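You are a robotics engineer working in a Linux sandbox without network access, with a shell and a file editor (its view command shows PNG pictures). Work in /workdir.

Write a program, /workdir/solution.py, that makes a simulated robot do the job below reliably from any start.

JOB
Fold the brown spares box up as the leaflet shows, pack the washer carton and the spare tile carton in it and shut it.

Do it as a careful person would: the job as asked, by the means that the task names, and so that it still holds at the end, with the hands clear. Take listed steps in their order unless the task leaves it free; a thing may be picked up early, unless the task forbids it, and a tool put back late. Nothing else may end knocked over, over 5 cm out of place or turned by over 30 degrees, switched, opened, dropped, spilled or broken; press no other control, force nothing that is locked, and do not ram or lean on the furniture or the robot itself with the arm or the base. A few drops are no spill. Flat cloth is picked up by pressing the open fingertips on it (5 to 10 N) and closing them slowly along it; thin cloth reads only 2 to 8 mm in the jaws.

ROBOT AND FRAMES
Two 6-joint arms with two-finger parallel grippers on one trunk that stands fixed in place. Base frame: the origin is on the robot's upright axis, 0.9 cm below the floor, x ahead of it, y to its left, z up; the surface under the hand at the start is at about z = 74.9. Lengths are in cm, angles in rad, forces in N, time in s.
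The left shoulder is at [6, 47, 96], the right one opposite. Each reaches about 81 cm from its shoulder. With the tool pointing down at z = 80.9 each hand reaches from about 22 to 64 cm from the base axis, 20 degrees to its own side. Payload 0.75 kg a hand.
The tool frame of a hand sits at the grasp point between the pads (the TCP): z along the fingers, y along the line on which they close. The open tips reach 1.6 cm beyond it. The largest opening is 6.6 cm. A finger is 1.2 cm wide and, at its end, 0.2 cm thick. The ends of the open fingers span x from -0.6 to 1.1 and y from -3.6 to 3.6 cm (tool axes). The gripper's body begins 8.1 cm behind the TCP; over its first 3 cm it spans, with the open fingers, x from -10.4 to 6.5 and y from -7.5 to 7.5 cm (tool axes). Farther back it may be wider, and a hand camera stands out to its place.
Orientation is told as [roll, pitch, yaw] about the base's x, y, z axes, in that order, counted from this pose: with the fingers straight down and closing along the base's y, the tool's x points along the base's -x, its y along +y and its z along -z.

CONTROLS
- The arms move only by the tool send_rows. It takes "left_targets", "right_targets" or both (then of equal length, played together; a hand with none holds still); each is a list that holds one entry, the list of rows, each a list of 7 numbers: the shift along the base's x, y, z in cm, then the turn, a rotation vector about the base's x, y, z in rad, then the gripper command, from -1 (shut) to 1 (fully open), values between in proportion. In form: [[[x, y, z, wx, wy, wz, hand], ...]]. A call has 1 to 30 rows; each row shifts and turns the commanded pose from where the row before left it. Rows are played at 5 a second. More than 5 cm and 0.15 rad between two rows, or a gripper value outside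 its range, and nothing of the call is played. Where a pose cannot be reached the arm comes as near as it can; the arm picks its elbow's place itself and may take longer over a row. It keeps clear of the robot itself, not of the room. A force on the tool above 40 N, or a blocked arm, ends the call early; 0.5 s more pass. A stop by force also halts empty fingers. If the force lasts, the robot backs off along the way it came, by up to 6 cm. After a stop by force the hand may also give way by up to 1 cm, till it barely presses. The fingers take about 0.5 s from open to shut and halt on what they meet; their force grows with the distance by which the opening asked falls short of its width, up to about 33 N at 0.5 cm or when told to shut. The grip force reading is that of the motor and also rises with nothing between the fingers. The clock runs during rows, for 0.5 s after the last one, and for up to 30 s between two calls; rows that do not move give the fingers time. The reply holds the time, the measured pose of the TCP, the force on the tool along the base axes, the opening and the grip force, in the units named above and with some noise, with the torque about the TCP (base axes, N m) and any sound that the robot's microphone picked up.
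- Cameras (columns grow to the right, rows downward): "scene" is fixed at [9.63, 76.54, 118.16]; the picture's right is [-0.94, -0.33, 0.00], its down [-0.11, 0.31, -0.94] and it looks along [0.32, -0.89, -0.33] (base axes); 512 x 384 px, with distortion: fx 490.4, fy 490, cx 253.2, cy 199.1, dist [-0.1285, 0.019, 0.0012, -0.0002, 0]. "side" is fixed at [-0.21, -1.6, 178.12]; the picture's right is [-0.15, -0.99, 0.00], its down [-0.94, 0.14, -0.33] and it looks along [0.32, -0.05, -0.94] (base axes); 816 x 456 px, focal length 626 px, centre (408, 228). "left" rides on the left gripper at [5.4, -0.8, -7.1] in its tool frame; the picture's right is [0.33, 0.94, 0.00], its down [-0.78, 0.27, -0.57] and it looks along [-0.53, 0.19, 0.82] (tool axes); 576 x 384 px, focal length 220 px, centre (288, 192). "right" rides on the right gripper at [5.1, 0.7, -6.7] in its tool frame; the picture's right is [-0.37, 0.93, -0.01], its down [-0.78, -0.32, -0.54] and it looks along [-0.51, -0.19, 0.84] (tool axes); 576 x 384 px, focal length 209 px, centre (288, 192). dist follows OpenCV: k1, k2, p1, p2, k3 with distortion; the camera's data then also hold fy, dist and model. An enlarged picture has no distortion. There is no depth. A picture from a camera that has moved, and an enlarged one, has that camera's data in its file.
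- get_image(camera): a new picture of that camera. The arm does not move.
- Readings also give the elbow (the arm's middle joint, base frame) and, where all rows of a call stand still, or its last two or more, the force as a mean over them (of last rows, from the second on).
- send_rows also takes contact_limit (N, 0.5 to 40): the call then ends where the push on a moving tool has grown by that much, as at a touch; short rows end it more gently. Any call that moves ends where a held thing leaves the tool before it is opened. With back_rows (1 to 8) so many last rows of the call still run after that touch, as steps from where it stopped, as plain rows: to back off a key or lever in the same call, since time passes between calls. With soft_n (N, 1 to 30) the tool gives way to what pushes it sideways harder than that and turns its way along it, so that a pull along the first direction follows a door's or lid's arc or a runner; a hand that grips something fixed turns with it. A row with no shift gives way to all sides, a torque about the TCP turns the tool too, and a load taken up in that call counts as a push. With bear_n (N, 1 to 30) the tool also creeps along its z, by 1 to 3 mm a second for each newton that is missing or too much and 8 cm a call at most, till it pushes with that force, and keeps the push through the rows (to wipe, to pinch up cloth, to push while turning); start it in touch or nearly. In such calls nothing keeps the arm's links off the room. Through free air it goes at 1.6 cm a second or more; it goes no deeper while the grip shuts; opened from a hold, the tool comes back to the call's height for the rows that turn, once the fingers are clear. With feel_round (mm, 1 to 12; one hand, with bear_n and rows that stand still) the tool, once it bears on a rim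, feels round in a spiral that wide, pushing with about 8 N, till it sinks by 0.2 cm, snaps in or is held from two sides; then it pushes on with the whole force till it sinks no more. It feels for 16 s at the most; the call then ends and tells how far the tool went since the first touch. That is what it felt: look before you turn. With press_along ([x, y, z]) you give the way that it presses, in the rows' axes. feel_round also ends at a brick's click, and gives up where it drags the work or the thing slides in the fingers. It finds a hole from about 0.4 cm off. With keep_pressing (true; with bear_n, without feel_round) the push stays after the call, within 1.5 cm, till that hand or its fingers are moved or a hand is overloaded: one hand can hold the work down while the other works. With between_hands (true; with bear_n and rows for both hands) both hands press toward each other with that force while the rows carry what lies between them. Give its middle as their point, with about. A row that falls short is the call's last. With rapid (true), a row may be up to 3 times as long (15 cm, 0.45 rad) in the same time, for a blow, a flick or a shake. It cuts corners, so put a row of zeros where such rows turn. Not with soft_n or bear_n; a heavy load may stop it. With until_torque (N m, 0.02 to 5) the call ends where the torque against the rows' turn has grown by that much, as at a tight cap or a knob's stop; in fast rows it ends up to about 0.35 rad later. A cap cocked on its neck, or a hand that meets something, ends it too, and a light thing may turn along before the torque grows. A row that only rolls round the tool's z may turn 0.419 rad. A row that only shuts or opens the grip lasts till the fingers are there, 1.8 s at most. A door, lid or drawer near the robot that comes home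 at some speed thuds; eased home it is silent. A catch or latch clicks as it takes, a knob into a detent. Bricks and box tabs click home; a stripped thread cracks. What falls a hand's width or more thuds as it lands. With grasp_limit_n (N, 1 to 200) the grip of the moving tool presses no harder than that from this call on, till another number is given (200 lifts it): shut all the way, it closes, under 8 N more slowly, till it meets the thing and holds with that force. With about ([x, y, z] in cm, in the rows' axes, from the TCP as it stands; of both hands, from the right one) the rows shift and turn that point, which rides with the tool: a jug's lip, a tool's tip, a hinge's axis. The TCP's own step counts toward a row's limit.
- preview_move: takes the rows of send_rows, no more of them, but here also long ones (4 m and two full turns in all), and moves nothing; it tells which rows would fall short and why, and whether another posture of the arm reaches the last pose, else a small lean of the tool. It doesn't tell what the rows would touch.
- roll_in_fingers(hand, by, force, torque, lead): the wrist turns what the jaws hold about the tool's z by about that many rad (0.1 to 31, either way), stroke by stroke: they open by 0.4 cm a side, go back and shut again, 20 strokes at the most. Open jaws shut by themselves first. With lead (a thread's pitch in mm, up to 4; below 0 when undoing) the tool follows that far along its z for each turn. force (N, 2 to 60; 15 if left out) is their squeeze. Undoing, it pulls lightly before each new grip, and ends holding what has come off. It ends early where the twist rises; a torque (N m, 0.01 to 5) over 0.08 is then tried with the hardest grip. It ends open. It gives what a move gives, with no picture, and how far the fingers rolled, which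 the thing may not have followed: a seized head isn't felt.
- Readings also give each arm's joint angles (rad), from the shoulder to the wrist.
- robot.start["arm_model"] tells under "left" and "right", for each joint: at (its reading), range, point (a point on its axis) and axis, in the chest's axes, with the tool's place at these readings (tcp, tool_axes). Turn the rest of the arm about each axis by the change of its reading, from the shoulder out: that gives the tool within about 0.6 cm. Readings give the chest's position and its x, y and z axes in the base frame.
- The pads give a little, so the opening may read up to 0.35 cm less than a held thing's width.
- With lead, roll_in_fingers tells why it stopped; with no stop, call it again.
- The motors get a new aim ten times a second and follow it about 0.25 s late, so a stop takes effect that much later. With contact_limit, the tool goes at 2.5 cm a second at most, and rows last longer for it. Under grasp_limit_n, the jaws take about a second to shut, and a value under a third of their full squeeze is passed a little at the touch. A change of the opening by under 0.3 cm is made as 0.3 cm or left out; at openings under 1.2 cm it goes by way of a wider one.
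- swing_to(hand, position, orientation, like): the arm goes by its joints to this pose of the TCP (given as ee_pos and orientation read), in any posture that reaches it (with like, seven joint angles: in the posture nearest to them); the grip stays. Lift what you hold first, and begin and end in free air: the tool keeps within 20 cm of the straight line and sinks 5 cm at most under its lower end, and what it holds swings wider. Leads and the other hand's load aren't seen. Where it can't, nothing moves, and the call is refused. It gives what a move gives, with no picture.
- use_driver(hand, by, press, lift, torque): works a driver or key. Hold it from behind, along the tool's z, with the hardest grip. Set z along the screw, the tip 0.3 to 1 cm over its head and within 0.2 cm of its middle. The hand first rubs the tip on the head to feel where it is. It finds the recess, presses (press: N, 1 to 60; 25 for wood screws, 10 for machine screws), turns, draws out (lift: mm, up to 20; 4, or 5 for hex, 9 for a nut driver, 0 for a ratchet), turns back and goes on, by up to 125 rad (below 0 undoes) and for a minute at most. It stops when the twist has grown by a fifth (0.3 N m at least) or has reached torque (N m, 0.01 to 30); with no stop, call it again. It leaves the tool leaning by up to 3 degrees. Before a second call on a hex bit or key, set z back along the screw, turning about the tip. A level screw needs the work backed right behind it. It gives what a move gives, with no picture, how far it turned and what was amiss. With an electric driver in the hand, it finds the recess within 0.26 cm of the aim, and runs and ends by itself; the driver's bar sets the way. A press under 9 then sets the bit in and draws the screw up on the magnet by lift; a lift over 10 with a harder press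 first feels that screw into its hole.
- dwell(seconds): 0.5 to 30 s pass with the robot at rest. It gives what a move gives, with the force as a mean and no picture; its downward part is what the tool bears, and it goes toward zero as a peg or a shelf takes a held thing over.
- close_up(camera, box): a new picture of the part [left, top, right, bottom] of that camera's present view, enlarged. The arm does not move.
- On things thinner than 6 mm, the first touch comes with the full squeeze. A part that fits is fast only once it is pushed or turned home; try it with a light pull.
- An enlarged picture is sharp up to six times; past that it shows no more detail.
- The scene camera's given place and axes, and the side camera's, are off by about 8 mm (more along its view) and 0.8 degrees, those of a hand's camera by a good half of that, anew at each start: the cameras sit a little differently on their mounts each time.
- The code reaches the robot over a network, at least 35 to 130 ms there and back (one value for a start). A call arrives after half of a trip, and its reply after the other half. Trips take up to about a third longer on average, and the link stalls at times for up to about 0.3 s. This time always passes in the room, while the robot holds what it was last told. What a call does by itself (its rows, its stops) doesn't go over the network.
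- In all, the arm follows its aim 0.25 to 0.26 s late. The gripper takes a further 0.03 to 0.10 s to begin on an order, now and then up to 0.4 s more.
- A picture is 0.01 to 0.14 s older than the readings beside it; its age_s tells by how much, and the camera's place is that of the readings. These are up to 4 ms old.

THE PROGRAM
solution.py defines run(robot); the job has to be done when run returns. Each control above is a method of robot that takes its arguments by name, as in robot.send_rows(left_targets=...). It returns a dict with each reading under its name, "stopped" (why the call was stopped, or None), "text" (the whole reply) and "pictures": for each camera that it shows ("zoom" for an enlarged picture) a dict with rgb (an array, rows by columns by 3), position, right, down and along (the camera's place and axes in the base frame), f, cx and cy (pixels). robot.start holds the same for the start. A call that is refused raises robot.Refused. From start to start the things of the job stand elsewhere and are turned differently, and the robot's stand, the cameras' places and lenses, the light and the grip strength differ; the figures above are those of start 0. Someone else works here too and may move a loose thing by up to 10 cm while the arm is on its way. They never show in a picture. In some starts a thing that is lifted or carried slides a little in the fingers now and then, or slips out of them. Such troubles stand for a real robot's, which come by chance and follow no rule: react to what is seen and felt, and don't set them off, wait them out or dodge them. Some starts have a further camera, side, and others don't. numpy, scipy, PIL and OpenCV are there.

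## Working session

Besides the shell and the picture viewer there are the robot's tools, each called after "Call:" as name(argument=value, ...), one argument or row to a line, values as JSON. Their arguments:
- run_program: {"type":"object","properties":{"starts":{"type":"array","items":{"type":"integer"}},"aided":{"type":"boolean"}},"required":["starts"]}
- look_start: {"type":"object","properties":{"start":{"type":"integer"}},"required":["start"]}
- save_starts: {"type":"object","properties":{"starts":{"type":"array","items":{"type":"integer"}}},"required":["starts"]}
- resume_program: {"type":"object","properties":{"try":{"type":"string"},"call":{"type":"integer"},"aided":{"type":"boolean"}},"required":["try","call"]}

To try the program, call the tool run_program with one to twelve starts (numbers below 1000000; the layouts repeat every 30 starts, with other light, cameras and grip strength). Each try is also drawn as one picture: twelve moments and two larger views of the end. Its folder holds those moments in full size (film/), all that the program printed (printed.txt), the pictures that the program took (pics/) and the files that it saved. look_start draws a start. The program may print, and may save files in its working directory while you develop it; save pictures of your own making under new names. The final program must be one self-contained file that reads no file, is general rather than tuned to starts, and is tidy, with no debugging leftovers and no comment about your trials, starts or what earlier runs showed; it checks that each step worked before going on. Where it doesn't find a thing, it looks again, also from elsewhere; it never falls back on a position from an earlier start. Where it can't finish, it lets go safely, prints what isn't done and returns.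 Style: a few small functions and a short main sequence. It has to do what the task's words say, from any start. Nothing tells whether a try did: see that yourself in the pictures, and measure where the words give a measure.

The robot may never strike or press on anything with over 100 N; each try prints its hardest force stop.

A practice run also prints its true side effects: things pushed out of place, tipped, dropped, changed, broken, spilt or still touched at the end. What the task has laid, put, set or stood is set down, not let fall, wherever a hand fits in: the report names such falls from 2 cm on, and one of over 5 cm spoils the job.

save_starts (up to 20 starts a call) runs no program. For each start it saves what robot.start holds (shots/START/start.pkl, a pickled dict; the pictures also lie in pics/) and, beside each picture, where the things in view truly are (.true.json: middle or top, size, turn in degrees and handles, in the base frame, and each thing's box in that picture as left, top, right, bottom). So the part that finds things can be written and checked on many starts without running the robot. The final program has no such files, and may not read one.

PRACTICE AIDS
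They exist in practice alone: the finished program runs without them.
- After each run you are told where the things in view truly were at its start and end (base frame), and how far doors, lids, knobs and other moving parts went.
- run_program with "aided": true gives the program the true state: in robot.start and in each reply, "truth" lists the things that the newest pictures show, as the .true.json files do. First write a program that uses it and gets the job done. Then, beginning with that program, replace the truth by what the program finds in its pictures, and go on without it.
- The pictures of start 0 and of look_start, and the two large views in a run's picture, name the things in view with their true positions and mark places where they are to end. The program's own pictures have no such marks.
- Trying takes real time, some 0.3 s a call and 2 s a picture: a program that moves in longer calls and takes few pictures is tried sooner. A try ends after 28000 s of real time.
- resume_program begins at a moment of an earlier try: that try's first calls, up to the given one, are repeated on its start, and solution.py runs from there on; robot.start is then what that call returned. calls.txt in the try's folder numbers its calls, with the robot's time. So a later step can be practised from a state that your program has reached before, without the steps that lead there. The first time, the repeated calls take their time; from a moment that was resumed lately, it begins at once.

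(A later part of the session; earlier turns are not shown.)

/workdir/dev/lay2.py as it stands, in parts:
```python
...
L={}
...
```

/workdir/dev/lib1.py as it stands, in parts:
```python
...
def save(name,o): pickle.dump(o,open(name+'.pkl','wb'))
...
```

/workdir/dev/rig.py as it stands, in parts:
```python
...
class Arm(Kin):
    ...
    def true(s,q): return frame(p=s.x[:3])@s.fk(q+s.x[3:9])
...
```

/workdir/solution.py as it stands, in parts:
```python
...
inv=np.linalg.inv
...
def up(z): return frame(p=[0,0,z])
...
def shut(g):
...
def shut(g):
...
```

View /workdir/v/a.png

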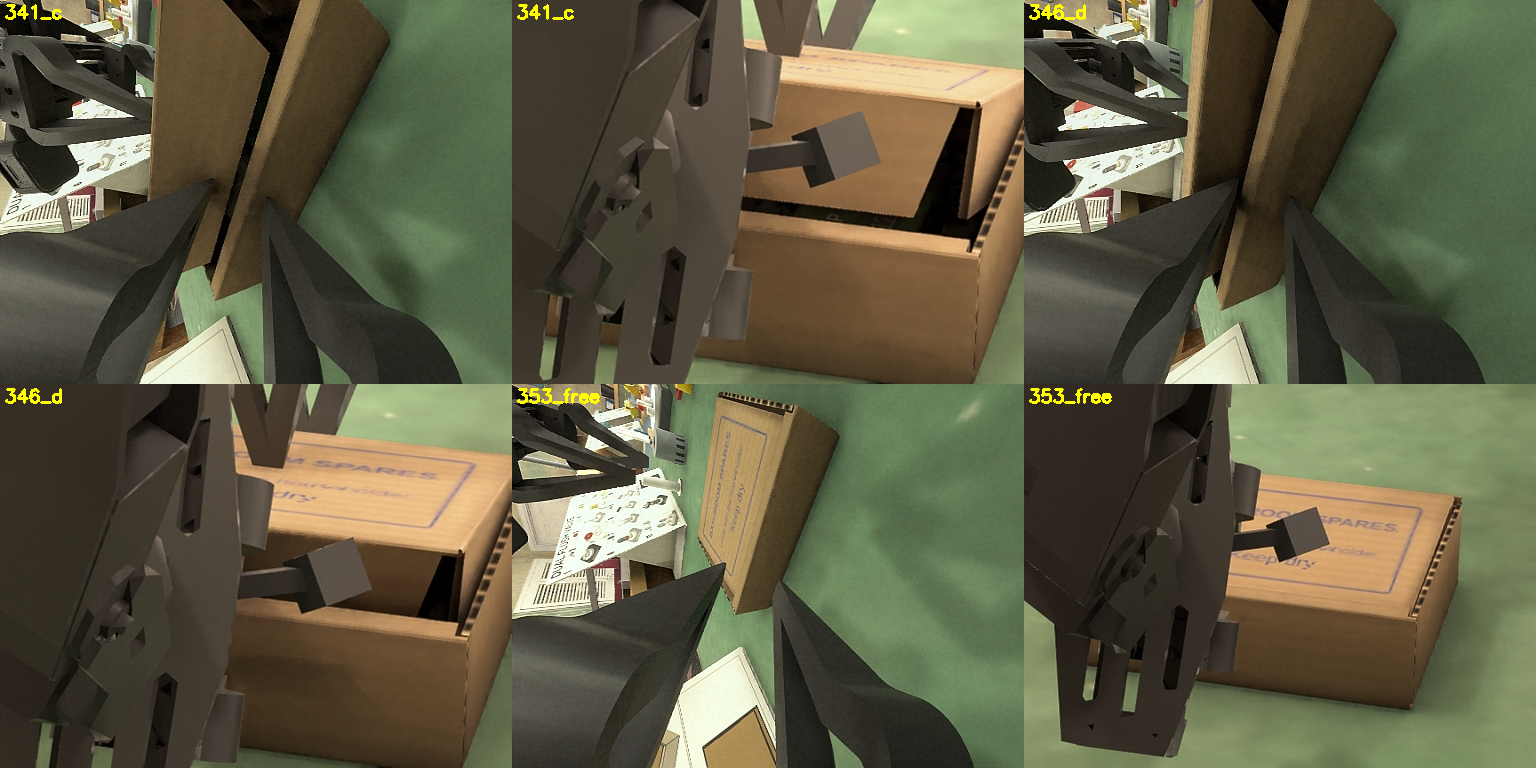

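```bash
cd /workdir && cp dev/e19.py dev/e19_tuck_ok.py; cat dev/lay2.py | head -40; python3 -c "
import pickle; L=pickle.load(open('dev/layouts.pkl','rb')); print(type(L),len(L)); x=L[0]; print(str(x)[:900])"; cut -c1-150 runs/035_start25/printed.txt | head -24
```

```text
import pickle,json,glob,numpy as np,cv2,sys
from PIL import Image
np.set_printoptions(suppress=True,precision=0,linewidth=200)
k=9; im=np.full((70*k,130*k,3),255,np.uint8); px=lambda p:(int((55-p[1])*k),int((80-p[0])*k))
for x in range(10,80,10): cv2.line(im,px((x,55)),px((x,-75)),(220,)*3); cv2.putText(im,str(x),px((x,55)),0,.4,(0,0,0))
for y in range(-70,55,10): cv2.line(im,px((10,y)),px((80,y)),(220,)*3); cv2.putText(im,str(y),px((11,y)),0,.4,(0,0,0))
L={}
for s in range(30):
    d=pickle.load(open(f'shots/{s}/start.pkl','rb')); T={}
    for f in glob.glob(f'shots/{s}/pics/*.true.json')+glob.glob(f'shots/{s+30}/pics/*.true.json'):
        for t in json.load(open(f))['things']: T[t['name']+(str(t['centre'][1]>-25) if 'leaf' in t['name'] else '')]=t
    z=T['brown spares box']['centre'][2]; c=d['pictures']['side']
    ys,xs=np.meshgrid(np.arange(-40,35,.5),np.arange(10,45,.25))
    P=np.stack([xs,ys,xs*0+z],-1)-c['position']; w=P@c['along']
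    a=cv2.remap(c['rgb'],(c['cx']+c['f']*(P@c['right'])/w).astype('f4'),(c['cy']+c['f']*(P@c['down'])/w).astype('f4'),1).astype(float)
    ch=(a[...,1]-a[...,0])/(a[...,1]+a[...,0]+10); m=cv2.morphologyEx((cv2.blur(ch,(3,3))>np.percentile(ch,90)-.04).astype('u1'),cv2.MORPH_OPEN,np.ones((5,5)))>0
    H=cv2.convexHull(np.c_[xs[m],ys[m]].astype('f4'))[:,0]
    for p,q in zip(H,np.roll(H,1,0)):
        if abs(p[1]-q[1])>8 and p[0]<40: cv2.line(im,px(p),px(q),(0,160,0))
    L[s]=T
    for n,t in T.items():
        if 'spares' in n or 'centre' not in t: continue
        e=np.exp(1j*np.radians(t['yaw'])); Q=[complex(*t['centre'][:2])+e*complex(a*t['size'][0]/2,b*t['size'][1]/2) for a,b in((1,1),(1,-1),(-1,-1),(-1,1))]
        col=(255,0,0) if 'leaf' in n else (200,200,200) if 'carton' in n else (0,0,255) if t['size'][2]>4 else (200,160,0)
        cv2.polylines(im,[np.array([px((q.real,q.imag)) for q in Q])],True,col)
        if 'leaf' in n: q=min(Q,key=lambda q:abs(q-35+15j)); cv2.putText(im,str(s),px((q.real,q.imag)),0,.4,(0,0,0))
    cv2.putText(im,str(s),px(T['brown spares box']['centre']),0,.45,(150,60,0))
pickle.dump(L,open('dev/layouts.pkl','wb'))
Image.fromarray(im).save('v/lay.png')
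print({n:t.get('size') for T in L.values() for n,t in T.items() if 'spares' not in n})
print(L[25]['brown spares box lid flap'] if 'brown spares box lid flap' in L[25] else [T for T in L.values() if 'brown spares box lid flap' in T][0]['brown spares box lid flap'])
<class 'dict'> 30
{'brown spares box': {'name': 'brown spares box', 'centre': [37.8, -25.7, 75.1], 'size': [15.3, 13.3, 0.3], 'yaw': -126.0, 'tilt': 0, 'foot_top_z': [74.9, 75.2]}, 'washer carton': {'name': 'washer carton', 'centre': [31.9, 4.8, 75.8], 'size': [6.5, 3.9, 1.8], 'yaw': 78.0, 'tilt': 0, 'foot_top_z': [74.9, 76.7]}, 'brown spares box inside': {'name': 'brown spares box inside', 'top': [38.0, -25.8, 75.2], 'size': [12.6, 9.6], 'yaw': -126.0}, 'spare tile carton': {'name': 'spare tile carton', 'centre': [44.1, -9.9, 75.9], 'size': [7.3, 4.7, 1.8], 'yaw': 145.0, 'tilt': 0, 'foot_top_z': [74.9, 76.8]}, 'brown spares box left front ear': {'name': 'brown spares box left front ear', 'centre': [36.2, -12.3, 75.1], 'handles': [[33.8, -11.7, 75.1]], 'moves': 'turns', 'axis': [0.58, 0.81, 0.0], 'pivot': [38.5, -13.9, 75.1], 'now': -0.0, 'shut_open': [90.0, 0.0], 'box': [143, 39, 201, 107]}, 'brown spare
60 carried [-0.2  -0.5   0.45] -179.0 2 LS=2 RS=59 0.79 10.2 [2.2 6.1 1.5]
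63 down [-0.8  -0.4   0.15] 180.0 0 LS=1 RS=32
75 pinch [-0.1  -0.1   0.15] 180.0 0 LS=1 6.05 9.8 [-2.3  1.4 17.3]
[-6.14 -2.95  0.17] [-2.3  1.4 17.3]
76 12 [-0.1  -0.1   0.15] -180.0 0 LS=16 5.87 8.9 [-5.   4.6 11. ]
77 24 [ 0.1  -0.1   0.15] -179.0 0 LS=19 5.28 0.1 [-1.6  3.4  7.6]
78 held [ 0.   -0.1   0.15] -179.0 0 LS=10 3.85 0.1 [0.2 0.9 9.1]
81 off [0.   0.   0.15] -179.0 0 LS=10 6.56 0.1 [ 0.3 -0.7 -2. ]
89 pinch [-0.   -0.1   0.15] -179.0 0 LS=10 6.01 2.9 [-2.73  4.05 16.7 ]
[-5.96 -3.35  0.19] [-2.73  4.05 16.7 ]
90 12 [ 0.39 -0.31  0.15] -178.0 0 LS=24 5.39 5.3 [-5.31  4.99  8.2 ]
91 24 [ 0.79 -0.41  0.15] -177.0 0 LS=31 4.82 4.0 [-4.32  4.68  8.2 ]
92 36 [ 0.89 -0.42  0.15] -176.0 0 LS=13 3.94 0.1 [-3.04  3.65  4.9 ]
93 44 [ 0.89 -0.42  0.15] -176.0 0 LS=13 3.89 0.1 [-2.86  2.35  7.6 ]
94 held [ 0.99 -0.42  0.15] -176.0 0 LS=13 3.89 0.1 [-1.66  2.33  7.5 ]
97 off [ 0.99 -0.42  0.15] -176.0 0 LS=13 6.6 0.0 [-2.82  4.65 -2.6 ]
CK c 97
104 push [ 0.1  -0.01  0.15] -176.0 0 LS=14 RS=32 6.6 0.1 [-6.53  6.97 -1.9 ]
105 up [ 0.98 -0.27  0.15] -173.0 1 BW=1 LS=48 RS=32 6.6 0.0 [-7.79  3.35 -2.8 ]
106 over [ 0.98 -0.27  0.15] -173.0 0 LS=20 RS=32 2.75 0.0 [-2.24  2.36 -2.6 ]
110 rest [ 0.98 -0.27  0.15] -173.0 0 LS=20 RS=32 0.0 25.7 [-0.09  0.11 -2.8 ]
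CK d 111
!! 119 right hand out of reach, approached as far as the arm can row 4 (row 4: the arm would meet the robot's body; short by 1.3 cm and 0.0 rad)
120 push [ 0.19 -0.12  0.15] -173.0 0 LS=20 RS=32 6.6 0.1 [5.12 2.29 2.1 ]
```

View /workdir/v/lay.png

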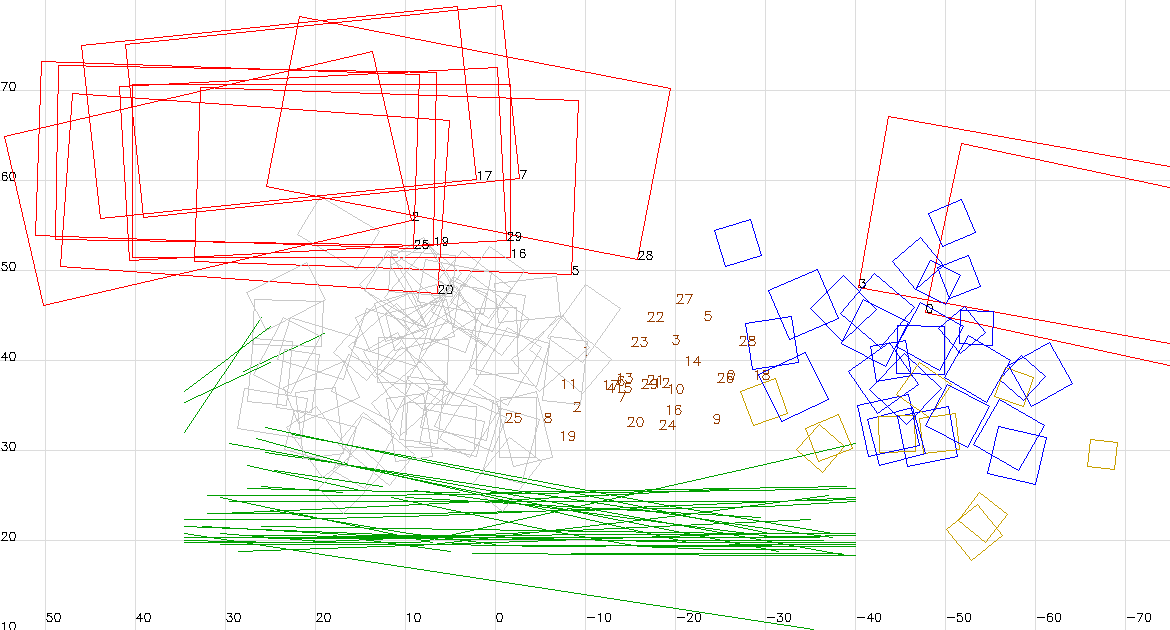

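```bash
cd /workdir && cat > dev/t11.py <<'EOF'
import pickle,json,glob,numpy as np,cv2,os
from PIL import Image
np.set_printoptions(suppress=True,precision=2,linewidth=200)
def T(s):
    o={}
    for f in glob.glob(f'shots/{s}/pics/*.true.json'):
        for t in json.load(open(f))['things']: o[t['name']]=t
    return o
for a,b in((0,30),(1,31),(10,100),(17,257),(13,1003),(17,77777)):
    print(a,b,[[(*T(s)[n]['centre'][:2],T(s)[n]['yaw']) for n in('brown spares box','washer carton','spare tile carton') if n in T(s)] for s in(a,b)])
for f in sorted(glob.glob('runs/*/views.pkl')):
    V=pickle.load(open(f,'rb'))[0]
    for h in('left','right'):
        o=[]
        for v in [v for v in V if v[0]==h][::5]:
            im=cv2.blur(v[3]['rgb'].astype('f4'),(5,5))+4; u=np.log(im[...,0]/im[...,1]); w=np.log(im[...,1]/im[...,2]); ok=im.max(2)>60
            g=ok&(u<-.12); c=ok&(u>.12)&(w>.25)
            o.append([np.median(x[m]) for m in(g,c) for x in(u,w,im[...,1])])
        print(f,h,np.median(o,0),np.std(o,0))
ims=[cv2.resize(np.array(Image.open(f'shots/{s}/pics/000_left.png').convert('RGB')),(192,128),interpolation=cv2.INTER_AREA) for s in sorted(os.listdir('shots'),key=int)[:48]]
Image.fromarray(np.vstack([np.hstack(ims[i:i+8]) for i in range(0,48,8)])).save('v/a.png')
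EOF
python3 dev/t11.py
```

```text
0 30 [[(37.8, -25.7, -126.0), (31.9, 4.8, 78.0), (44.1, -9.9, 145.0)], [(37.8, -25.7, -126.0), (31.9, 4.8, 78.0), (44.1, -9.9, 145.0)]]
1 31 [[(40.5, -9.6, -104.0), (38.7, 25.0, 175.0), (42.2, 12.1, -48.0)], [(40.5, -9.6, -104.0), (38.7, 25.0, 175.0), (42.2, 12.1, -48.0)]]
10 100 [[(36.3, -19.1, -100.0), (37.9, 9.1, 51.0), (46.7, -3.6, 96.0)], [(36.3, -19.1, -100.0), (37.9, 9.1, 51.0), (46.7, -3.6, 96.0)]]
17 257 [[(36.7, -11.8, -93.0), (33.0, 19.5, 7.0), (48.4, 7.5, 31.0)], [(36.7, -11.8, -93.0), (33.0, 19.5, 7.0), (48.4, 7.5, 31.0)]]
13 1003 [[(37.5, -13.4, -87.0), (36.4, 19.3, -67.0), (39.8, 5.4, 147.0)], [(37.5, -13.4, -87.0), (36.4, 19.3, -67.0), (39.8, 5.4, 147.0)]]
17 77777 [[(36.7, -11.8, -93.0), (33.0, 19.5, 7.0), (48.4, 7.5, 31.0)], [(36.7, -11.8, -93.0), (33.0, 19.5, 7.0), (48.4, 7.5, 31.0)]]
runs/006_start17/views.pkl left [ -0.2    0.18  97.96   0.17   0.28 130.16] [0.   0.   1.93 0.01 0.   6.65]
runs/006_start17/views.pkl right [ -0.18   0.2  100.08   0.16   0.29 137.92] [0.   0.   7.24 0.   0.   5.98]
runs/006_start4/views.pkl left [ -0.15   0.3   97.64   0.24   0.31 124.08] [0.   0.   0.2  0.   0.   8.56]
runs/006_start4/views.pkl right [ -0.25   0.26  99.4    0.17   0.27 133.8 ] [0.01 0.   6.63 0.   0.   5.46]
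runs/009_start25/views.pkl left [ -0.21   0.35 133.24   0.15   0.38 152.4 ] [ 0.01  0.01 14.99  0.    0.    9.19]
runs/009_start25/views.pkl right [ -0.14   0.3  119.78   0.27   0.35 125.56] [ 0.01  0.   12.42  0.    0.    5.59]
runs/009_start55/views.pkl left [ -0.14   0.21 104.6    0.23   0.31 115.3 ] [ 0.05  0.19 20.98  0.01  0.    6.28]
runs/009_start55/views.pkl right [ -0.14   0.25 103.2    0.19   0.33 143.9 ] [ 0.06  0.14 12.92  0.01  0.    5.5 ]
runs/009_start8/views.pkl left [ -0.19   0.32  99.38   0.26   0.42 123.3 ] [ 0.01  0.01 10.03  0.01  0.   11.52]
runs/009_start8/views.pkl right [ -0.23   0.39 103.66   0.23   0.51 134.4 ] [ 0.01  0.01  4.27  0.01  0.01 12.61]
```

View /workdir/v/a.png

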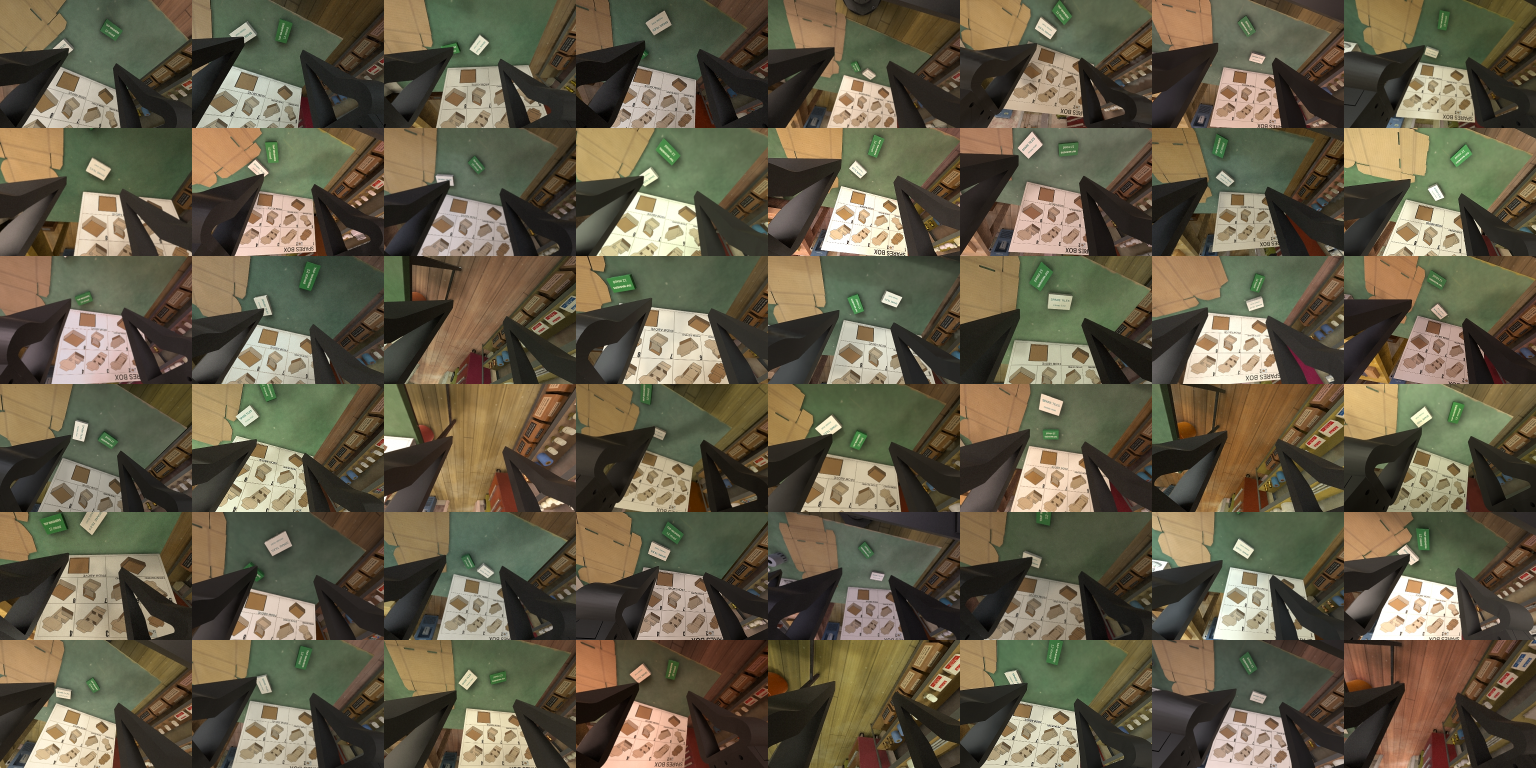

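```bash
mkdir -p /workdir/src && cd /workdir && cat > src/a_base.py <<'EOF'
"""Fold the spares box as its leaflet shows, pack the two cartons in it and shut it.

Lengths are in cm, forces in N, joint angles in rad and all other angles in degrees.
The box frame lies on the bench under the middle of the box's floor: X points to its
right side, Y to its lid and Z up. A fold angle is 0 when flat and 90 when shut.
"""
from collections import namedtuple
from itertools import product

import cv2
import numpy as np
from numpy.linalg import inv, norm
from scipy.optimize import least_squares
from scipy.spatial.transform import Rotation

X, Y, Z = np.eye(3)
ZERO = np.zeros(3)


class Failed(Exception):
    """A step did not come out as it should."""


# ---------------------------------------------------------------- geometry

def frame(axes=np.eye(3), origin=ZERO):
    pose = np.eye(4)
    pose[:3, :3], pose[:3, 3] = axes, origin
    return pose


def shift(x=0, y=0, z=0):
    return frame(origin=(x, y, z))


def twist(six):
    """The pose given by a shift and a rotation vector."""
    return frame(cv2.Rodrigues(np.array(six[3:], float))[0], six[:3])


def turn(axis, angle, about=ZERO):
    axes = cv2.Rodrigues(axis * np.radians(angle))[0]
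    return frame(axes, about - axes @ about)


def apply(pose, points):
    return np.asarray(points, float) @ pose[:3, :3].T + pose[:3, 3]


def difference(a, b):
    """The shift and the rotation vector that lead from pose b to pose a."""
    return np.r_[a[:3, 3] - b[:3, 3], Rotation.from_matrix(a[:3, :3] @ b[:3, :3].T).as_rotvec()]


def unit(vector):
    return vector / (norm(vector, axis=-1, keepdims=True) + 1e-12)


def polar(angle):
    return np.exp(1j * np.radians(angle))


def heading(vector):
    return np.degrees(np.arctan2(vector[1], vector[0]))


def wrap(angle):
    return (angle + 180) % 360 - 180


# ---------------------------------------------------------------- arms

OPEN = 6.6
JOINTS = [0, 1, 3, 4, 5, 6]
FRICTION = np.array([4.5, 11, 8, 2, 1.5, 5]) * 1e-3    # rad by which a moving joint trails
STIFFNESS = np.array([67, 290, 190, 65, 110, 15])      # N m / rad against a push on the tool
BEARING = np.array([69, 424, 363, 125, 59, 17])        # N m / rad against the arm's own weight
HAND_HULL = [(0, 0, 2), (-11, 0, -10), (7, 0, -8), (0, 8, -8), (0, -8, -8), (0, 0, -23)]

Way = namedtuple("Way", "pose force gap", defaults=(ZERO, None))


def tip(y=0):
    """A point on the line through the fingertips, in tool axes."""
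    return np.array([0.25, y, 1.6])


def lean(angle, toward):
    """The fingers' direction when the wrist leans by angle toward a heading."""
    return (turn(Z, toward) @ turn(Y, angle))[:3, :3] @ -Z


def tool(at, along, jaws, y=0):
    """The tool pose that puts tip(y) at a point, with given finger and closing directions."""
    side = unit(np.cross(jaws, along))
    axes = np.c_[side, np.cross(unit(along), side), unit(along)]
    return frame(axes, at - axes @ tip(y))


def blend(a, b, share):
    axes = cv2.Rodrigues(share * difference(b, a)[3:])[0] @ a[:3, :3]
    return frame(axes, (1 - share) * apply(a, tip()) + share * apply(b, tip()) - axes @ tip())


def camera_pose(picture):
    axes = np.array([picture["right"], picture["down"], picture["along"]]).T
    return frame(Rotation.from_matrix(axes).as_matrix(), picture["position"])


class Arm:
    """One soft arm: its kinematics, its calibration and what it was last told."""

    def __init__(self, name, start):
        model, chest = start["arm_model"][name], np.array(start["chest position"])
        self.name = name
        self.at, self.range, points, axes = (np.array(model[key])[JOINTS] for key in ("at", "range", "point", "axis"))
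        self.points, self.axes = points + chest, unit(axes)
        self.tool = frame(Rotation.from_matrix(np.transpose(model["tool_axes"])).as_matrix(), model["tcp"] + chest)
        self.base, self.offset = np.eye(4), np.zeros(6)
        self.take(start)
        self.mount = inv(self.read) @ camera_pose(start["pictures"][name])
        self.gap = self.opening
        self.rest()

    def take(self, reply):
        """Note the readings of a reply."""
        axes = Rotation.from_euler("xyz", reply[self.name + "_orientation"]).as_matrix() @ np.diag([-1, 1, -1])
        self.read = frame(axes, reply[self.name + "_ee_pos"])
        self.joints = self.inverse(self.read, np.array(reply[self.name + "_joint angles"])[JOINTS], margin=-0.1)[0]
        self.opening = reply[self.name + "_opening"]

    def rest(self):
        """Start afresh from the readings, as the robot does after a stop."""
        self.q, self.aim, self.force = self.joints, self.read, ZERO
        self.lag = self.bend = np.zeros(6)

    def chain(self, q):
        """The tool pose, the Jacobian and a point on each joint's axis."""
        pose, points, axes = np.eye(4), np.zeros((6, 3)), np.zeros((6, 3))
        for i, angle in enumerate(np.degrees(q - self.at)):
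            points[i], axes[i] = apply(pose, self.points[i]), pose[:3, :3] @ self.axes[i]
            pose = pose @ turn(self.axes[i], angle, self.points[i])
        pose = pose @ self.tool
        return pose, np.c_[np.cross(axes, pose[:3, 3] - points), axes].T, points

    def inverse(self, pose, q, margin=0.03):
        """The joint angles near q for a pose, and whether they reach it."""
        weight = np.array([1, 1, 1, 20, 20, 20])
        for _ in range(40):
            got, jacobian, _ = self.chain(q)
            error, jacobian = difference(pose, got) * weight, jacobian * weight[:, None]
            if abs(error).max() < 0.002:
                break
            step = np.linalg.solve(jacobian.T @ jacobian + 0.3 * np.eye(6), jacobian.T @ error)
            q = np.clip(q + step / max(1, abs(step).max() / 0.4), *(self.range + [margin, -margin]).T)
        return q, abs(error).max() < 0.1

    def pose(self, q):
        """Where the tool truly is when the joints read q."""
        return self.base @ self.chain(q + self.offset)[0]

    def solve(self, pose, q):
        q, reached = self.inverse(inv(self.base) @ pose, q + self.offset)
        return q - self.offset, reached

    def posture(self, pose):
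        """Joint angles for a true pose, with the elbow up and the wrist bent down, or None."""
        for forearm, roll in product((0, 1.5, -1.5), (0, 2, -2)):
            q, reached = self.solve(pose, np.array([0, 0.4, 1.8, forearm, 0.8, roll]))
            if reached and q[2] > 0.3 and q[4] > 0:
                return q
        return None

    def row(self, q, force, gap):
        """The row that brings the joints to q in spite of sag, friction and the force to be exerted."""
        pose, jacobian, points = self.chain(q)
        weight = sum(mass * np.cross(jacobian[3:].T, at - points)[:, 2] * (np.arange(6) < borne_by)
                     for at, borne_by, mass in ((points[2], 2, 0.82), (points[4], 3, 0.8), (pose[:3, 3], 6, 0.38)))
        bend = jacobian[:3].T @ force / 100 / STIFFNESS
        self.lag = np.clip(self.lag + 4 * (q - self.q) + bend - self.bend, -FRICTION, FRICTION)
        aim = shift(z=0.23) @ self.chain(q + 0.098 * weight / BEARING + self.lag + bend)[0]
        row = [*difference(aim, self.aim), np.clip(2 * gap / OPEN - 1, -1, 1)]
        self.q, self.aim, self.force, self.bend, self.gap = q, aim, force, bend, gap
        return [float(value) for value in row]


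class Rig:
    """Both arms. Poses and forces are given in self.frame."""

    def __init__(self, robot):
        self.robot = robot
        self.arms = self.left, self.right = Arm("left", robot.start), Arm("right", robot.start)
        self.frame = np.eye(4)
        self.heard = ""

    def call(self, control, **arguments):
        reply = getattr(self.robot, control)(**arguments)
        self.heard += reply.get("heard") or ""
        if "left_ee_pos" in reply:
            for arm in self.arms:
                arm.take(reply)
        return reply

    def wait(self, seconds):
        self.call("dwell", seconds=seconds)

    def now(self, arm):
        return inv(self.frame) @ arm.pose(arm.joints)

    def told(self, arm):
        return Way(inv(self.frame) @ arm.pose(arm.q), self.frame[:3, :3].T @ arm.force, arm.gap)

    def play(self, tracks, **options):
        """Play {arm: [(joints, force, gap), ...]}, one entry a row."""
        done, count = 0, len(next(iter(tracks.values())))
        while done < count:
            rows = {arm.name + "_targets": [[arm.row(*entry) for entry in track[done:done + 30]]]
                    for arm, track in tracks.items()}
            stop = self.call("send_rows", **rows, **options)["stopped"]
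            if not stop:
                done += 30
            elif "held thing" in stop:
                done += int(stop.split("row ")[1].split()[0]) - 1
                for arm in self.arms:
                    arm.aim = arm.read
            else:
                for arm in self.arms:
                    arm.rest()
                raise Failed(stop)

    def move(self, paths, step=1.5, pause=1, **options):
        """Move along {arm: ways or poses} in straight lines, the arms keeping pace with each other."""
        paths = {arm: path if isinstance(path, list) else [path] for arm, path in paths.items()}
        last = {arm: self.told(arm) for arm in paths}
        tracks = {arm: [(arm.q,)] for arm in paths}
        for leg in range(max(map(len, paths.values()))):
            legs, rows = {}, 1
            for arm, path in paths.items():
                a, b = last[arm], path[min(leg, len(path) - 1)]
                b = b if isinstance(b, Way) else Way(b)
                last[arm] = b = b._replace(gap=a.gap if b.gap is None else b.gap)
                legs[arm], change = (a, b), difference(b.pose, a.pose)
                rows = max(rows, 1 + int(max(norm(change[:3]) / step, norm(change[3:]) / 0.09, norm(b.force - a.force) / 5)))
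            for (arm, (a, b)), share in product(legs.items(), np.arange(1, rows + 1) / rows):
                q = arm.solve(self.frame @ blend(a.pose, b.pose, share), tracks[arm][-1][0])[0]
                force = self.frame[:3, :3] @ (a.force + share * (b.force - a.force))
                tracks[arm].append((q, force, a.gap + share * (b.gap - a.gap)))
        self.play({arm: track[1:] + track[-1:] * pause for arm, track in tracks.items()}, **options)

    def jaws(self, arm, gap, limit=200):
        self.move({arm: self.told(arm)._replace(gap=gap)}, pause=2 if limit == 200 else 5, grasp_limit_n=limit)

    def swing(self, arm, pose, gap=None):
        """Go through free air: the fingertips in a straight line, the wrist by its joints."""
        goal = arm.posture(self.frame @ pose)
        if goal is None:
            raise Failed(f"out of the {arm.name} hand's reach")
        a, b = (apply(arm.chain(q)[0], tip()) for q in (arm.q, goal))
        rows = 2 + int(max(abs(goal - arm.q) @ [1.5, 1.5, 1.5, 1, 1, 1] / 0.12, norm(b - a) / 3))
        track = []
        for share in np.r_[np.arange(1, rows), rows - 0.3, rows, rows] / rows:
            q = arm.q + share * (goal - arm.q)
            for _ in range(4):
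                got, jacobian, _ = arm.chain(q)
                slope, error = jacobian[:3, :3], a + share * (b - a) - apply(got, tip())
                q[:3] += np.linalg.solve(slope.T @ slope + 20 * np.eye(3), slope.T @ error)
            track.append((q, ZERO, arm.gap if gap is None else gap))
        self.play({arm: track}, **({} if gap is None else {"grasp_limit_n": 200}))
        error = difference(arm.read, arm.chain(goal)[0])
        if norm(error[:3]) > 0.4:
            error[3:] *= norm(error[3:]) > 0.025
            arm.aim = frame(twist(error)[:3, :3] @ arm.aim[:3, :3], arm.aim[:3, 3] + error[:3])
            self.catch_up(arm)

    def catch_up(self, arm):
        """Lead an arm that has fallen short on to the posture it was told."""
        goal, arm.q = arm.q, arm.joints
        rows = 2 + int(abs(goal - arm.q).sum() / 0.05)
        self.play({arm: [(q, ZERO, arm.gap) for q in np.linspace(arm.q, goal, rows)]})

    def let_go(self, arm, gap, away=(0, 0, 6)):
        """Take the strain out of the arm, open the jaws and leave."""
        here = self.now(arm)
        self.move({arm: here})
        self.jaws(arm, gap)
        self.move({arm: shift(*away) @ here})


EOF
cat > dev/f1.py <<'EOF'
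import pickle
BENCH=74.2
def clear(pose):
    x,y,z=apply(pose,HAND_HULL).T; z=z-BENCH
    return (x<46+.6*z).all() and ((x>20)|(z>26)).all()
def run(robot):
    rig=Rig(robot); out=[]; tr=robot.start['truth']; L=pickle.load(open('/workdir/dev/layouts.pkl','rb'))
    def shot(arm):
        r=rig.call('get_image',camera=arm.name); out.append((arm.name,arm.joints,r['pictures'][arm.name],r['truth']))
    call=rig.call
    def c2(n,**k):
        r=call(n,**k)
        for key in r:
            if 'reach' in key: print('!!',key,r[key])
        return r
    rig.call=c2
    home={a:tool([30,s*38,BENCH+24],-Z,Y) for a,s in zip(rig.arms,(1,-1))}
    for a in rig.arms: rig.swing(a,home[a],OPEN)
    c=np.array([t for t in tr if t['name']=='brown spares box'][0]['centre'])
    for arm,y in((rig.right,-20),(rig.left,8)):
        spot=np.array([37,y,BENCH]); back=heading(arm.points[0]-spot)
        def pose(at,tilt,to,roll,d): return shift(*at)@turn(Z,back+to)@turn(Y,tilt)@turn(Z,roll-to)@turn(X,180)@shift(z=-d)
        for roll in(-120,0,120): rig.swing(arm,pose(spot,0,0,roll,20)); shot(arm)
        for v in((30,70,140,12),(30,-80,90,14),(0,0,60,9),(22,0,10,16),(20,180,-30,12),(32,90,-70,10),(30,-70,-140,12)):
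            for share in np.linspace(0,1,6):
                p=pose(c+share*([33,y*1.2,BENCH]-c),*v)
                if clear(p) and arm.posture(p) is not None: rig.swing(arm,p); shot(arm); break
            else: print('skip',arm.name,v)
        rig.swing(arm,home[arm])
    S=dict(robot.start); pickle.dump((S,out),open('views.pkl','wb'))
EOF
cat src/a_base.py dev/f1.py > solution.py
python3 - <<'EOF'
import pickle,numpy as np
for s in range(0,30,2):
    d=pickle.load(open(f'/workdir/shots/{s}/start.pkl','rb')); print(s,np.round(d['left_ee_pos']),np.round(d['right_ee_pos']),np.round(d['left_joint angles'],1),np.round(d['right_joint angles'],1))
print(d['arm_model']['left']['range'],d['arm_model']['right']['range'])
EOF
```

```text
0 [35. -0. 95.] [ 34. -36.  99.] [1.  0.8 0.  0.6 0.  1.7 1. ] [ 0.4 -0.2  0.   2.   0.   1.3  0.4]
2 [36. 22. 97.] [ 28.  -9. 106.] [0.7 0.2 0.  1.7 0.  1.3 0.7] [1.1 0.3 0.  1.2 0.  1.7 1.1]
4 [ 28.   8. 105.] [ 33. -13. 102.] [1.1 0.3 0.  1.2 0.  1.7 1.1] [0.9 0.3 0.  1.4 0.  1.5 0.9]
6 [ 26.  12. 107.] [ 34. -10. 101.] [1.  0.2 0.  1.3 0.  1.7 1. ] [0.9 0.4 0.  1.2 0.  1.6 0.9]
8 [38. 18. 98.] [ 34. -10.  97.] [0.7 0.3 0.  1.5 0.  1.4 0.7] [0.9 0.4 0.  1.3 0.  1.4 0.9]
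10 [ 34.   8. 101.] [ 34. -24. 104.] [0.9 0.5 0.  1.1 0.  1.6 0.9] [0.7 0.  0.  1.6 0.  1.5 0.7]
12 [ 35.   4. 103.] [ 42. -25.  97.] [1.  0.7 0.  0.7 0.  1.8 1. ] [ 0.6  0.3  0.   1.5 -0.   1.4  0.6]
14 [ 28.   6. 107.] [ 39. -34. 105.] [1.1 0.4 0.  0.9 0.  1.8 1.1] [0.4 0.  0.  1.6 0.  1.6 0.4]
16 [ 35.   7. 102.] [ 40. -28. 107.] [1.  0.5 0.  1.  0.  1.7 0.9] [0.5 0.1 0.  1.4 0.  1.6 0.5]
18 [40. 58. 94.] [ 38. -35.  99.] [-0.3  0.1  0.   1.9 -0.   1.2 -0.3] [ 0.4 -0.   0.   1.8  0.   1.4  0.4]
20 [ 33.  12. 102.] [ 31. -16. 107.] [0.9 0.3 0.  1.3 0.  1.6 0.9] [0.9 0.1 0.  1.4 0.  1.7 0.9]
22 [ 33.  13. 104.] [ 39. -15.  96.] [0.9 0.3 0.  1.3 0.  1.6 0.9] [ 0.8  0.4  0.   1.3 -0.   1.4  0.8]
24 [35.  3. 99.] [ 39. -30. 102.] [1.  0.7 0.  0.8 0.  1.7 1. ] [0.5 0.1 0.  1.6 0.  1.5 0.5]
26 [39. 61. 93.] [ 29. -34.  96.] [-0.4  0.1  0.   1.9 -0.   1.2 -0.4] [ 0.5 -0.2  0.   2.1  0.   1.2  0.5]
28 [35.  3. 97.] [ 34. -40. 101.] [1.  0.7 0.  0.9 0.  1.6 1. ] [ 0.2 -0.2  0.   2.  -0.   1.4  0.2]
[[-3.05433, 3.05433], [-1.81514, 1.22173], [0.0, 0.0], [0.03491, 3.10669], [-3.05433, 3.05433], [-1.8326, 2.19911], [-3.05433, 3.05433]] [[-3.05433, 3.05433], [-1.81514, 1.22173], [0.0, 0.0], [0.03491, 3.10669], [-3.05433, 3.05433], [-1.8326, 2.19911], [-3.05433, 3.05433]]
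```

Call:
run_program(
  starts=[0,5,28,22,15,18,6,26,27,20,9,19],
  aided=true,
)

```text
start 0: the program ran to its end; ended at 189 s after 59 calls; force stops 0; side effects: none; picture: runs/062_start0/film.png
truly, at the start (base frame, cm): brown spares box middle [37.8, -25.7, 75.1], turned -126.0 degrees; washer carton middle [31.9, 4.8, 75.8], turned 78.0 degrees; brown spares box inside top [38.0, -25.8, 75.2], turned -126.0 degrees; spare tile carton middle [44.1, -9.9, 75.9], turned 145.0 degrees; brown spares box left front ear middle [36.2, -12.3, 75.1], turned to -0.0 degrees (shut 90.0, open 0.0); brown spares box right side middle [32.0, -33.7, 75.1], turned to -0.0 degrees (shut 90.0, open 0.0); brown spares box right back ear middle [39.2, -38.9, 75.1], turned to 0.0 degrees (shut 90.0, open 0.0); brown spares box right front ear middle [24.6, -28.4, 75.1], turned to -0.0 degrees (shut 90.0, open 0.0); brown spares box back wall middle [45.1, -30.9, 75.1], turned to -0.0 degrees (shut 90.0, open 0.0); brown spares box inner wall middle [26.4, -17.5, 75.1], turned to 0.0 degrees (shut 90.0, open 0.0); brown spares box left side middle [43.6, -17.7, 75.1], turned to -0.0 degrees (shut 90.0, open 0.0); brown spares box wall top middle [28.5, -19.0, 75.1], turned to -0.0 degrees (shut 90.0, open 0.0); brown spares box front wall middle [30.6, -20.5, 75.1], turned to -0.0 degrees (shut 90.0, open 0.0); brown spares box right lid wing middle [46.9, -43.2, 75.1], turned to 0.0 degrees (shut 90.0, open 0.0); brown spares box lid middle [51.9, -35.8, 75.1], turned to -0.0 degrees (shut 90.0, open 0.0); valve housing middle [29.4, -58.0, 78.1], turned -103.0 degrees
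truly, at the end (base frame, cm): brown spares box middle [37.8, -25.7, 75.1], turned -126.0 degrees; washer carton middle [31.9, 4.8, 75.8], turned 78.0 degrees; brown spares box inside top [38.0, -25.8, 75.2], turned -126.0 degrees; spare tile carton middle [44.1, -9.9, 75.9], turned 145.0 degrees; brown spares box right side middle [32.0, -33.7, 75.1], turned to -0.0 degrees (shut 90.0, open 0.0); brown spares box right back ear middle [39.2, -38.9, 75.1], turned to 0.0 degrees (shut 90.0, open 0.0); brown spares box right front ear middle [24.6, -28.4, 75.1], turned to -0.0 degrees (shut 90.0, open 0.0); valve housing middle [29.4, -58.0, 78.1], turned -103.0 degrees; yellow float middle [20.8, -53.3, 76.4], turned -141.0 degrees; brown spares box back wall middle [45.1, -30.9, 75.1], turned to -0.0 degrees (shut 90.0, open 0.0); brown spares box front wall middle [30.6, -20.5, 75.1], turned to -0.0 degrees (shut 90.0, open 0.0); brown spares box right lid wing middle [46.9, -43.2, 75.1], turned to 0.0 degrees (shut 90.0, open 0.0); plunger tube middle [38.0, -58.6, 79.5], turned -132.0 degrees; brown spares box wall top middle [28.5, -19.0, 75.1], turned to -0.0 degrees (shut 90.0, open 0.0); brown spares box inner wall middle [26.4, -17.5, 75.1], turned to 0.0 degrees (shut 90.0, open 0.0); brown spares box lid middle [51.9, -35.8, 75.1], turned to -0.0 degrees (shut 90.0, open 0.0)
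truly, parts that move: brown spares box left front ear turns from 90 (shut) to 0 (open) degrees: -0 at the start, -0 to -0 on the way, -0 at the end; brown spares box right side turns from 90 (shut) to 0 (open) degrees: -0 at the start, -0 to -0 on the way, -0 at the end; brown spares box right back ear turns from 90 (shut) to 0 (open) degrees: 0 at the start, 0 to 0 on the way, 0 at the end; brown spares box right front ear turns from 90 (shut) to 0 (open) degrees: -0 at the start, -0 to -0 on the way, -0 at the end; brown spares box back wall turns from 90 (shut) to 0 (open) degrees: -0 at the start, -0 to -0 on the way, -0 at the end; brown spares box inner wall turns from 90 (shut) to 0 (open) degrees: 0 at the start, 0 to 0 on the way, 0 at the end; brown spares box left side turns from 90 (shut) to 0 (open) degrees: -0 at the start, -0 to -0 on the way, -0 at the end; brown spares box wall top turns from 90 (shut) to 0 (open) degrees: -0 at the start, -0 to -0 on the way, -0 at the end
skip left (30, 70, 140, 12)
skip left (32, 90, -70, 10)

start 5: the program ran to its end; ended at 210 s after 67 calls; force stops 0; side effects: none; picture: runs/062_start5/film.png
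truly, at the start (base frame, cm): brown spares box middle [44.4, -23.2, 73.4], turned -108.0 degrees; washer carton middle [33.1, 2.7, 74.2], turned 67.0 degrees; brown spares box inside top [44.6, -23.2, 73.6], turned -108.0 degrees; spare tile carton middle [40.5, -1.6, 74.3], turned -106.0 degrees; brown spares box right back ear middle [49.8, -35.3, 73.4], turned to 0.0 degrees (shut 90.0, open 0.0); brown spares box right side middle [41.3, -32.6, 73.4], turned to -0.0 degrees (shut 90.0, open 0.0); valve housing middle [42.6, -48.3, 76.6], turned -119.0 degrees; brown spares box left front ear middle [38.8, -10.9, 73.4], turned to -0.0 degrees (shut 90.0, open 0.0); brown spares box back wall middle [52.9, -25.9, 73.4], turned to -0.0 degrees (shut 90.0, open 0.0); plunger tube middle [49.2, -51.6, 77.7], turned -69.0 degrees; brown spares box right lid wing middle [58.4, -37.1, 73.4], turned to 0.0 degrees (shut 90.0, open 0.0); brown spares box right front ear middle [32.6, -29.7, 73.4], turned to -0.0 degrees (shut 90.0, open 0.0); leaflet middle [59.9, 12.1, 86.6], turned -92.0 degrees; brown spares box lid middle [60.9, -28.6, 73.4], turned to -0.0 degrees (shut 90.0, open 0.0); brown spares box front wall middle [35.9, -20.4, 73.4], turned to -0.0 degrees (shut 90.0, open 0.0); brown spares box left side middle [47.5, -13.7, 73.4], turned to -0.0 degrees (shut 90.0, open 0.0)
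truly, at the end (base frame, cm): brown spares box middle [44.4, -23.2, 73.4], turned -108.0 degrees; washer carton middle [33.1, 2.7, 74.2], turned 67.0 degrees; brown spares box inside top [44.6, -23.2, 73.6], turned -108.0 degrees; spare tile carton middle [40.5, -1.6, 74.3], turned -106.0 degrees; yellow float middle [31.8, -49.4, 74.9], turned -83.0 degrees; brown spares box right front ear middle [32.6, -29.7, 73.4], turned to -0.0 degrees (shut 90.0, open 0.0); valve housing middle [42.6, -48.3, 76.6], turned -119.0 degrees; brown spares box right side middle [41.3, -32.6, 73.4], turned to -0.0 degrees (shut 90.0, open 0.0); brown spares box front wall middle [35.9, -20.4, 73.4], turned to -0.0 degrees (shut 90.0, open 0.0); brown spares box wall top middle [33.5, -19.6, 73.4], turned to -0.0 degrees (shut 90.0, open 0.0); brown spares box inner wall middle [31.0, -18.8, 73.4], turned to 0.0 degrees (shut 90.0, open 0.0); plunger tube middle [49.2, -51.6, 77.7], turned -69.0 degrees; brown spares box right back ear middle [49.8, -35.3, 73.4], turned to 0.0 degrees (shut 90.0, open 0.0); seal ring middle [33.9, -60.8, 73.7], turned -151.0 degrees; brown spares box back wall middle [52.9, -25.9, 73.4], turned to -0.0 degrees (shut 90.0, open 0.0); ring weight middle [41.7, -63.0, 73.9], turned -125.0 degrees
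truly, parts that move: brown spares box right back ear turns from 90 (shut) to 0 (open) degrees: 0 at the start, 0 to 0 on the way, 0 at the end; brown spares box right side turns from 90 (shut) to 0 (open) degrees: -0 at the start, -0 to -0 on the way, -0 at the end; brown spares box left front ear turns from 90 (shut) to 0 (open) degrees: -0 at the start, -0 to -0 on the way, -0 at the end; brown spares box back wall turns from 90 (shut) to 0 (open) degrees: -0 at the start, -0 to -0 on the way, -0 at the end; brown spares box right lid wing turns from 90 (shut) to 0 (open) degrees: 0 at the start, 0 to 0 on the way, 0 at the end; brown spares box right front ear turns from 90 (shut) to 0 (open) degrees: -0 at the start, -0 to -0 on the way, -0 at the end; brown spares box lid turns from 90 (shut) to 0 (open) degrees: -0 at the start, -0 to -0 on the way, -0 at the end; brown spares box front wall turns from 90 (shut) to 0 (open) degrees: -0 at the start, -0 to -0 on the way, -0 at the end

start 28: the program ran to its end; ended at 194 s after 63 calls; force stops 0; side effects: none; picture: runs/062_start28/film.png
truly, at the start (base frame, cm): brown spares box middle [41.6, -27.1, 74.5], turned -124.0 degrees; washer carton middle [44.8, 4.1, 75.4], turned 160.0 degrees; brown spares box inside top [41.7, -27.2, 74.7], turned -124.0 degrees; spare tile carton middle [40.7, -6.2, 75.3], turned -49.0 degrees; valve housing middle [33.8, -51.4, 77.5], turned -118.0 degrees; brown spares box right side middle [36.0, -35.3, 74.5], turned to -0.0 degrees (shut 90.0, open 0.0); brown spares box right back ear middle [43.4, -40.2, 74.5], turned to 0.0 degrees (shut 90.0, open 0.0); brown spares box left front ear middle [39.6, -13.7, 74.5], turned to -0.0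 degrees (shut 90.0, open 0.0); brown spares box right front ear middle [28.5, -30.1, 74.5], turned to -0.0 degrees (shut 90.0, open 0.0); yellow float middle [22.5, -54.2, 75.9], turned -128.0 degrees; brown spares box back wall middle [49.0, -32.1, 74.5], turned to -0.0 degrees (shut 90.0, open 0.0); brown spares box right lid wing middle [51.2, -44.3, 74.5], turned to 0.0 degrees (shut 90.0, open 0.0); brown spares box front wall middle [34.2, -22.0, 74.5], turned to -0.0 degrees (shut 90.0, open 0.0); brown spares box inner wall middle [30.0, -19.2, 74.5], turned to 0.0 degrees (shut 90.0, open 0.0); leaflet middle [64.7, 2.9, 87.7], turned -101.0 degrees; brown spares box wall top middle [32.1, -20.6, 74.5], turned to -0.0 degrees (shut 90.0, open 0.0)
truly, at the end (base frame, cm): brown spares box middle [41.6, -27.1, 74.5], turned -124.0 degrees; washer carton middle [44.8, 4.1, 75.4], turned 160.0 degrees; brown spares box inside top [41.7, -27.2, 74.7], turned -124.0 degrees; spare tile carton middle [40.7, -6.2, 75.3], turned -49.0 degrees; valve housing middle [33.8, -51.4, 77.5], turned -118.0 degrees; brown spares box right side middle [36.0, -35.3, 74.5], turned to -0.0 degrees (shut 90.0, open 0.0); brown spares box right front ear middle [28.5, -30.1, 74.5], turned to -0.0 degrees (shut 90.0, open 0.0); brown spares box right back ear middle [43.4, -40.2, 74.5], turned to 0.0 degrees (shut 90.0, open 0.0); brown spares box front wall middle [34.2, -22.0, 74.5], turned to -0.0 degrees (shut 90.0, open 0.0); yellow float middle [22.5, -54.2, 75.9], turned -128.0 degrees; brown spares box wall top middle [32.1, -20.6, 74.5], turned to -0.0 degrees (shut 90.0, open 0.0); brown spares box inner wall middle [30.0, -19.2, 74.5], turned to 0.0 degrees (shut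 90.0, open 0.0); brown spares box back wall middle [49.0, -32.1, 74.5], turned to -0.0 degrees (shut 90.0, open 0.0); brown spares box right lid wing middle [51.2, -44.3, 74.5], turned to 0.0 degrees (shut 90.0, open 0.0); plunger tube middle [42.5, -62.7, 78.6], turned -100.0 degrees; brown spares box left side middle [47.2, -18.8, 74.5], turned to -0.0 degrees (shut 90.0, open 0.0)
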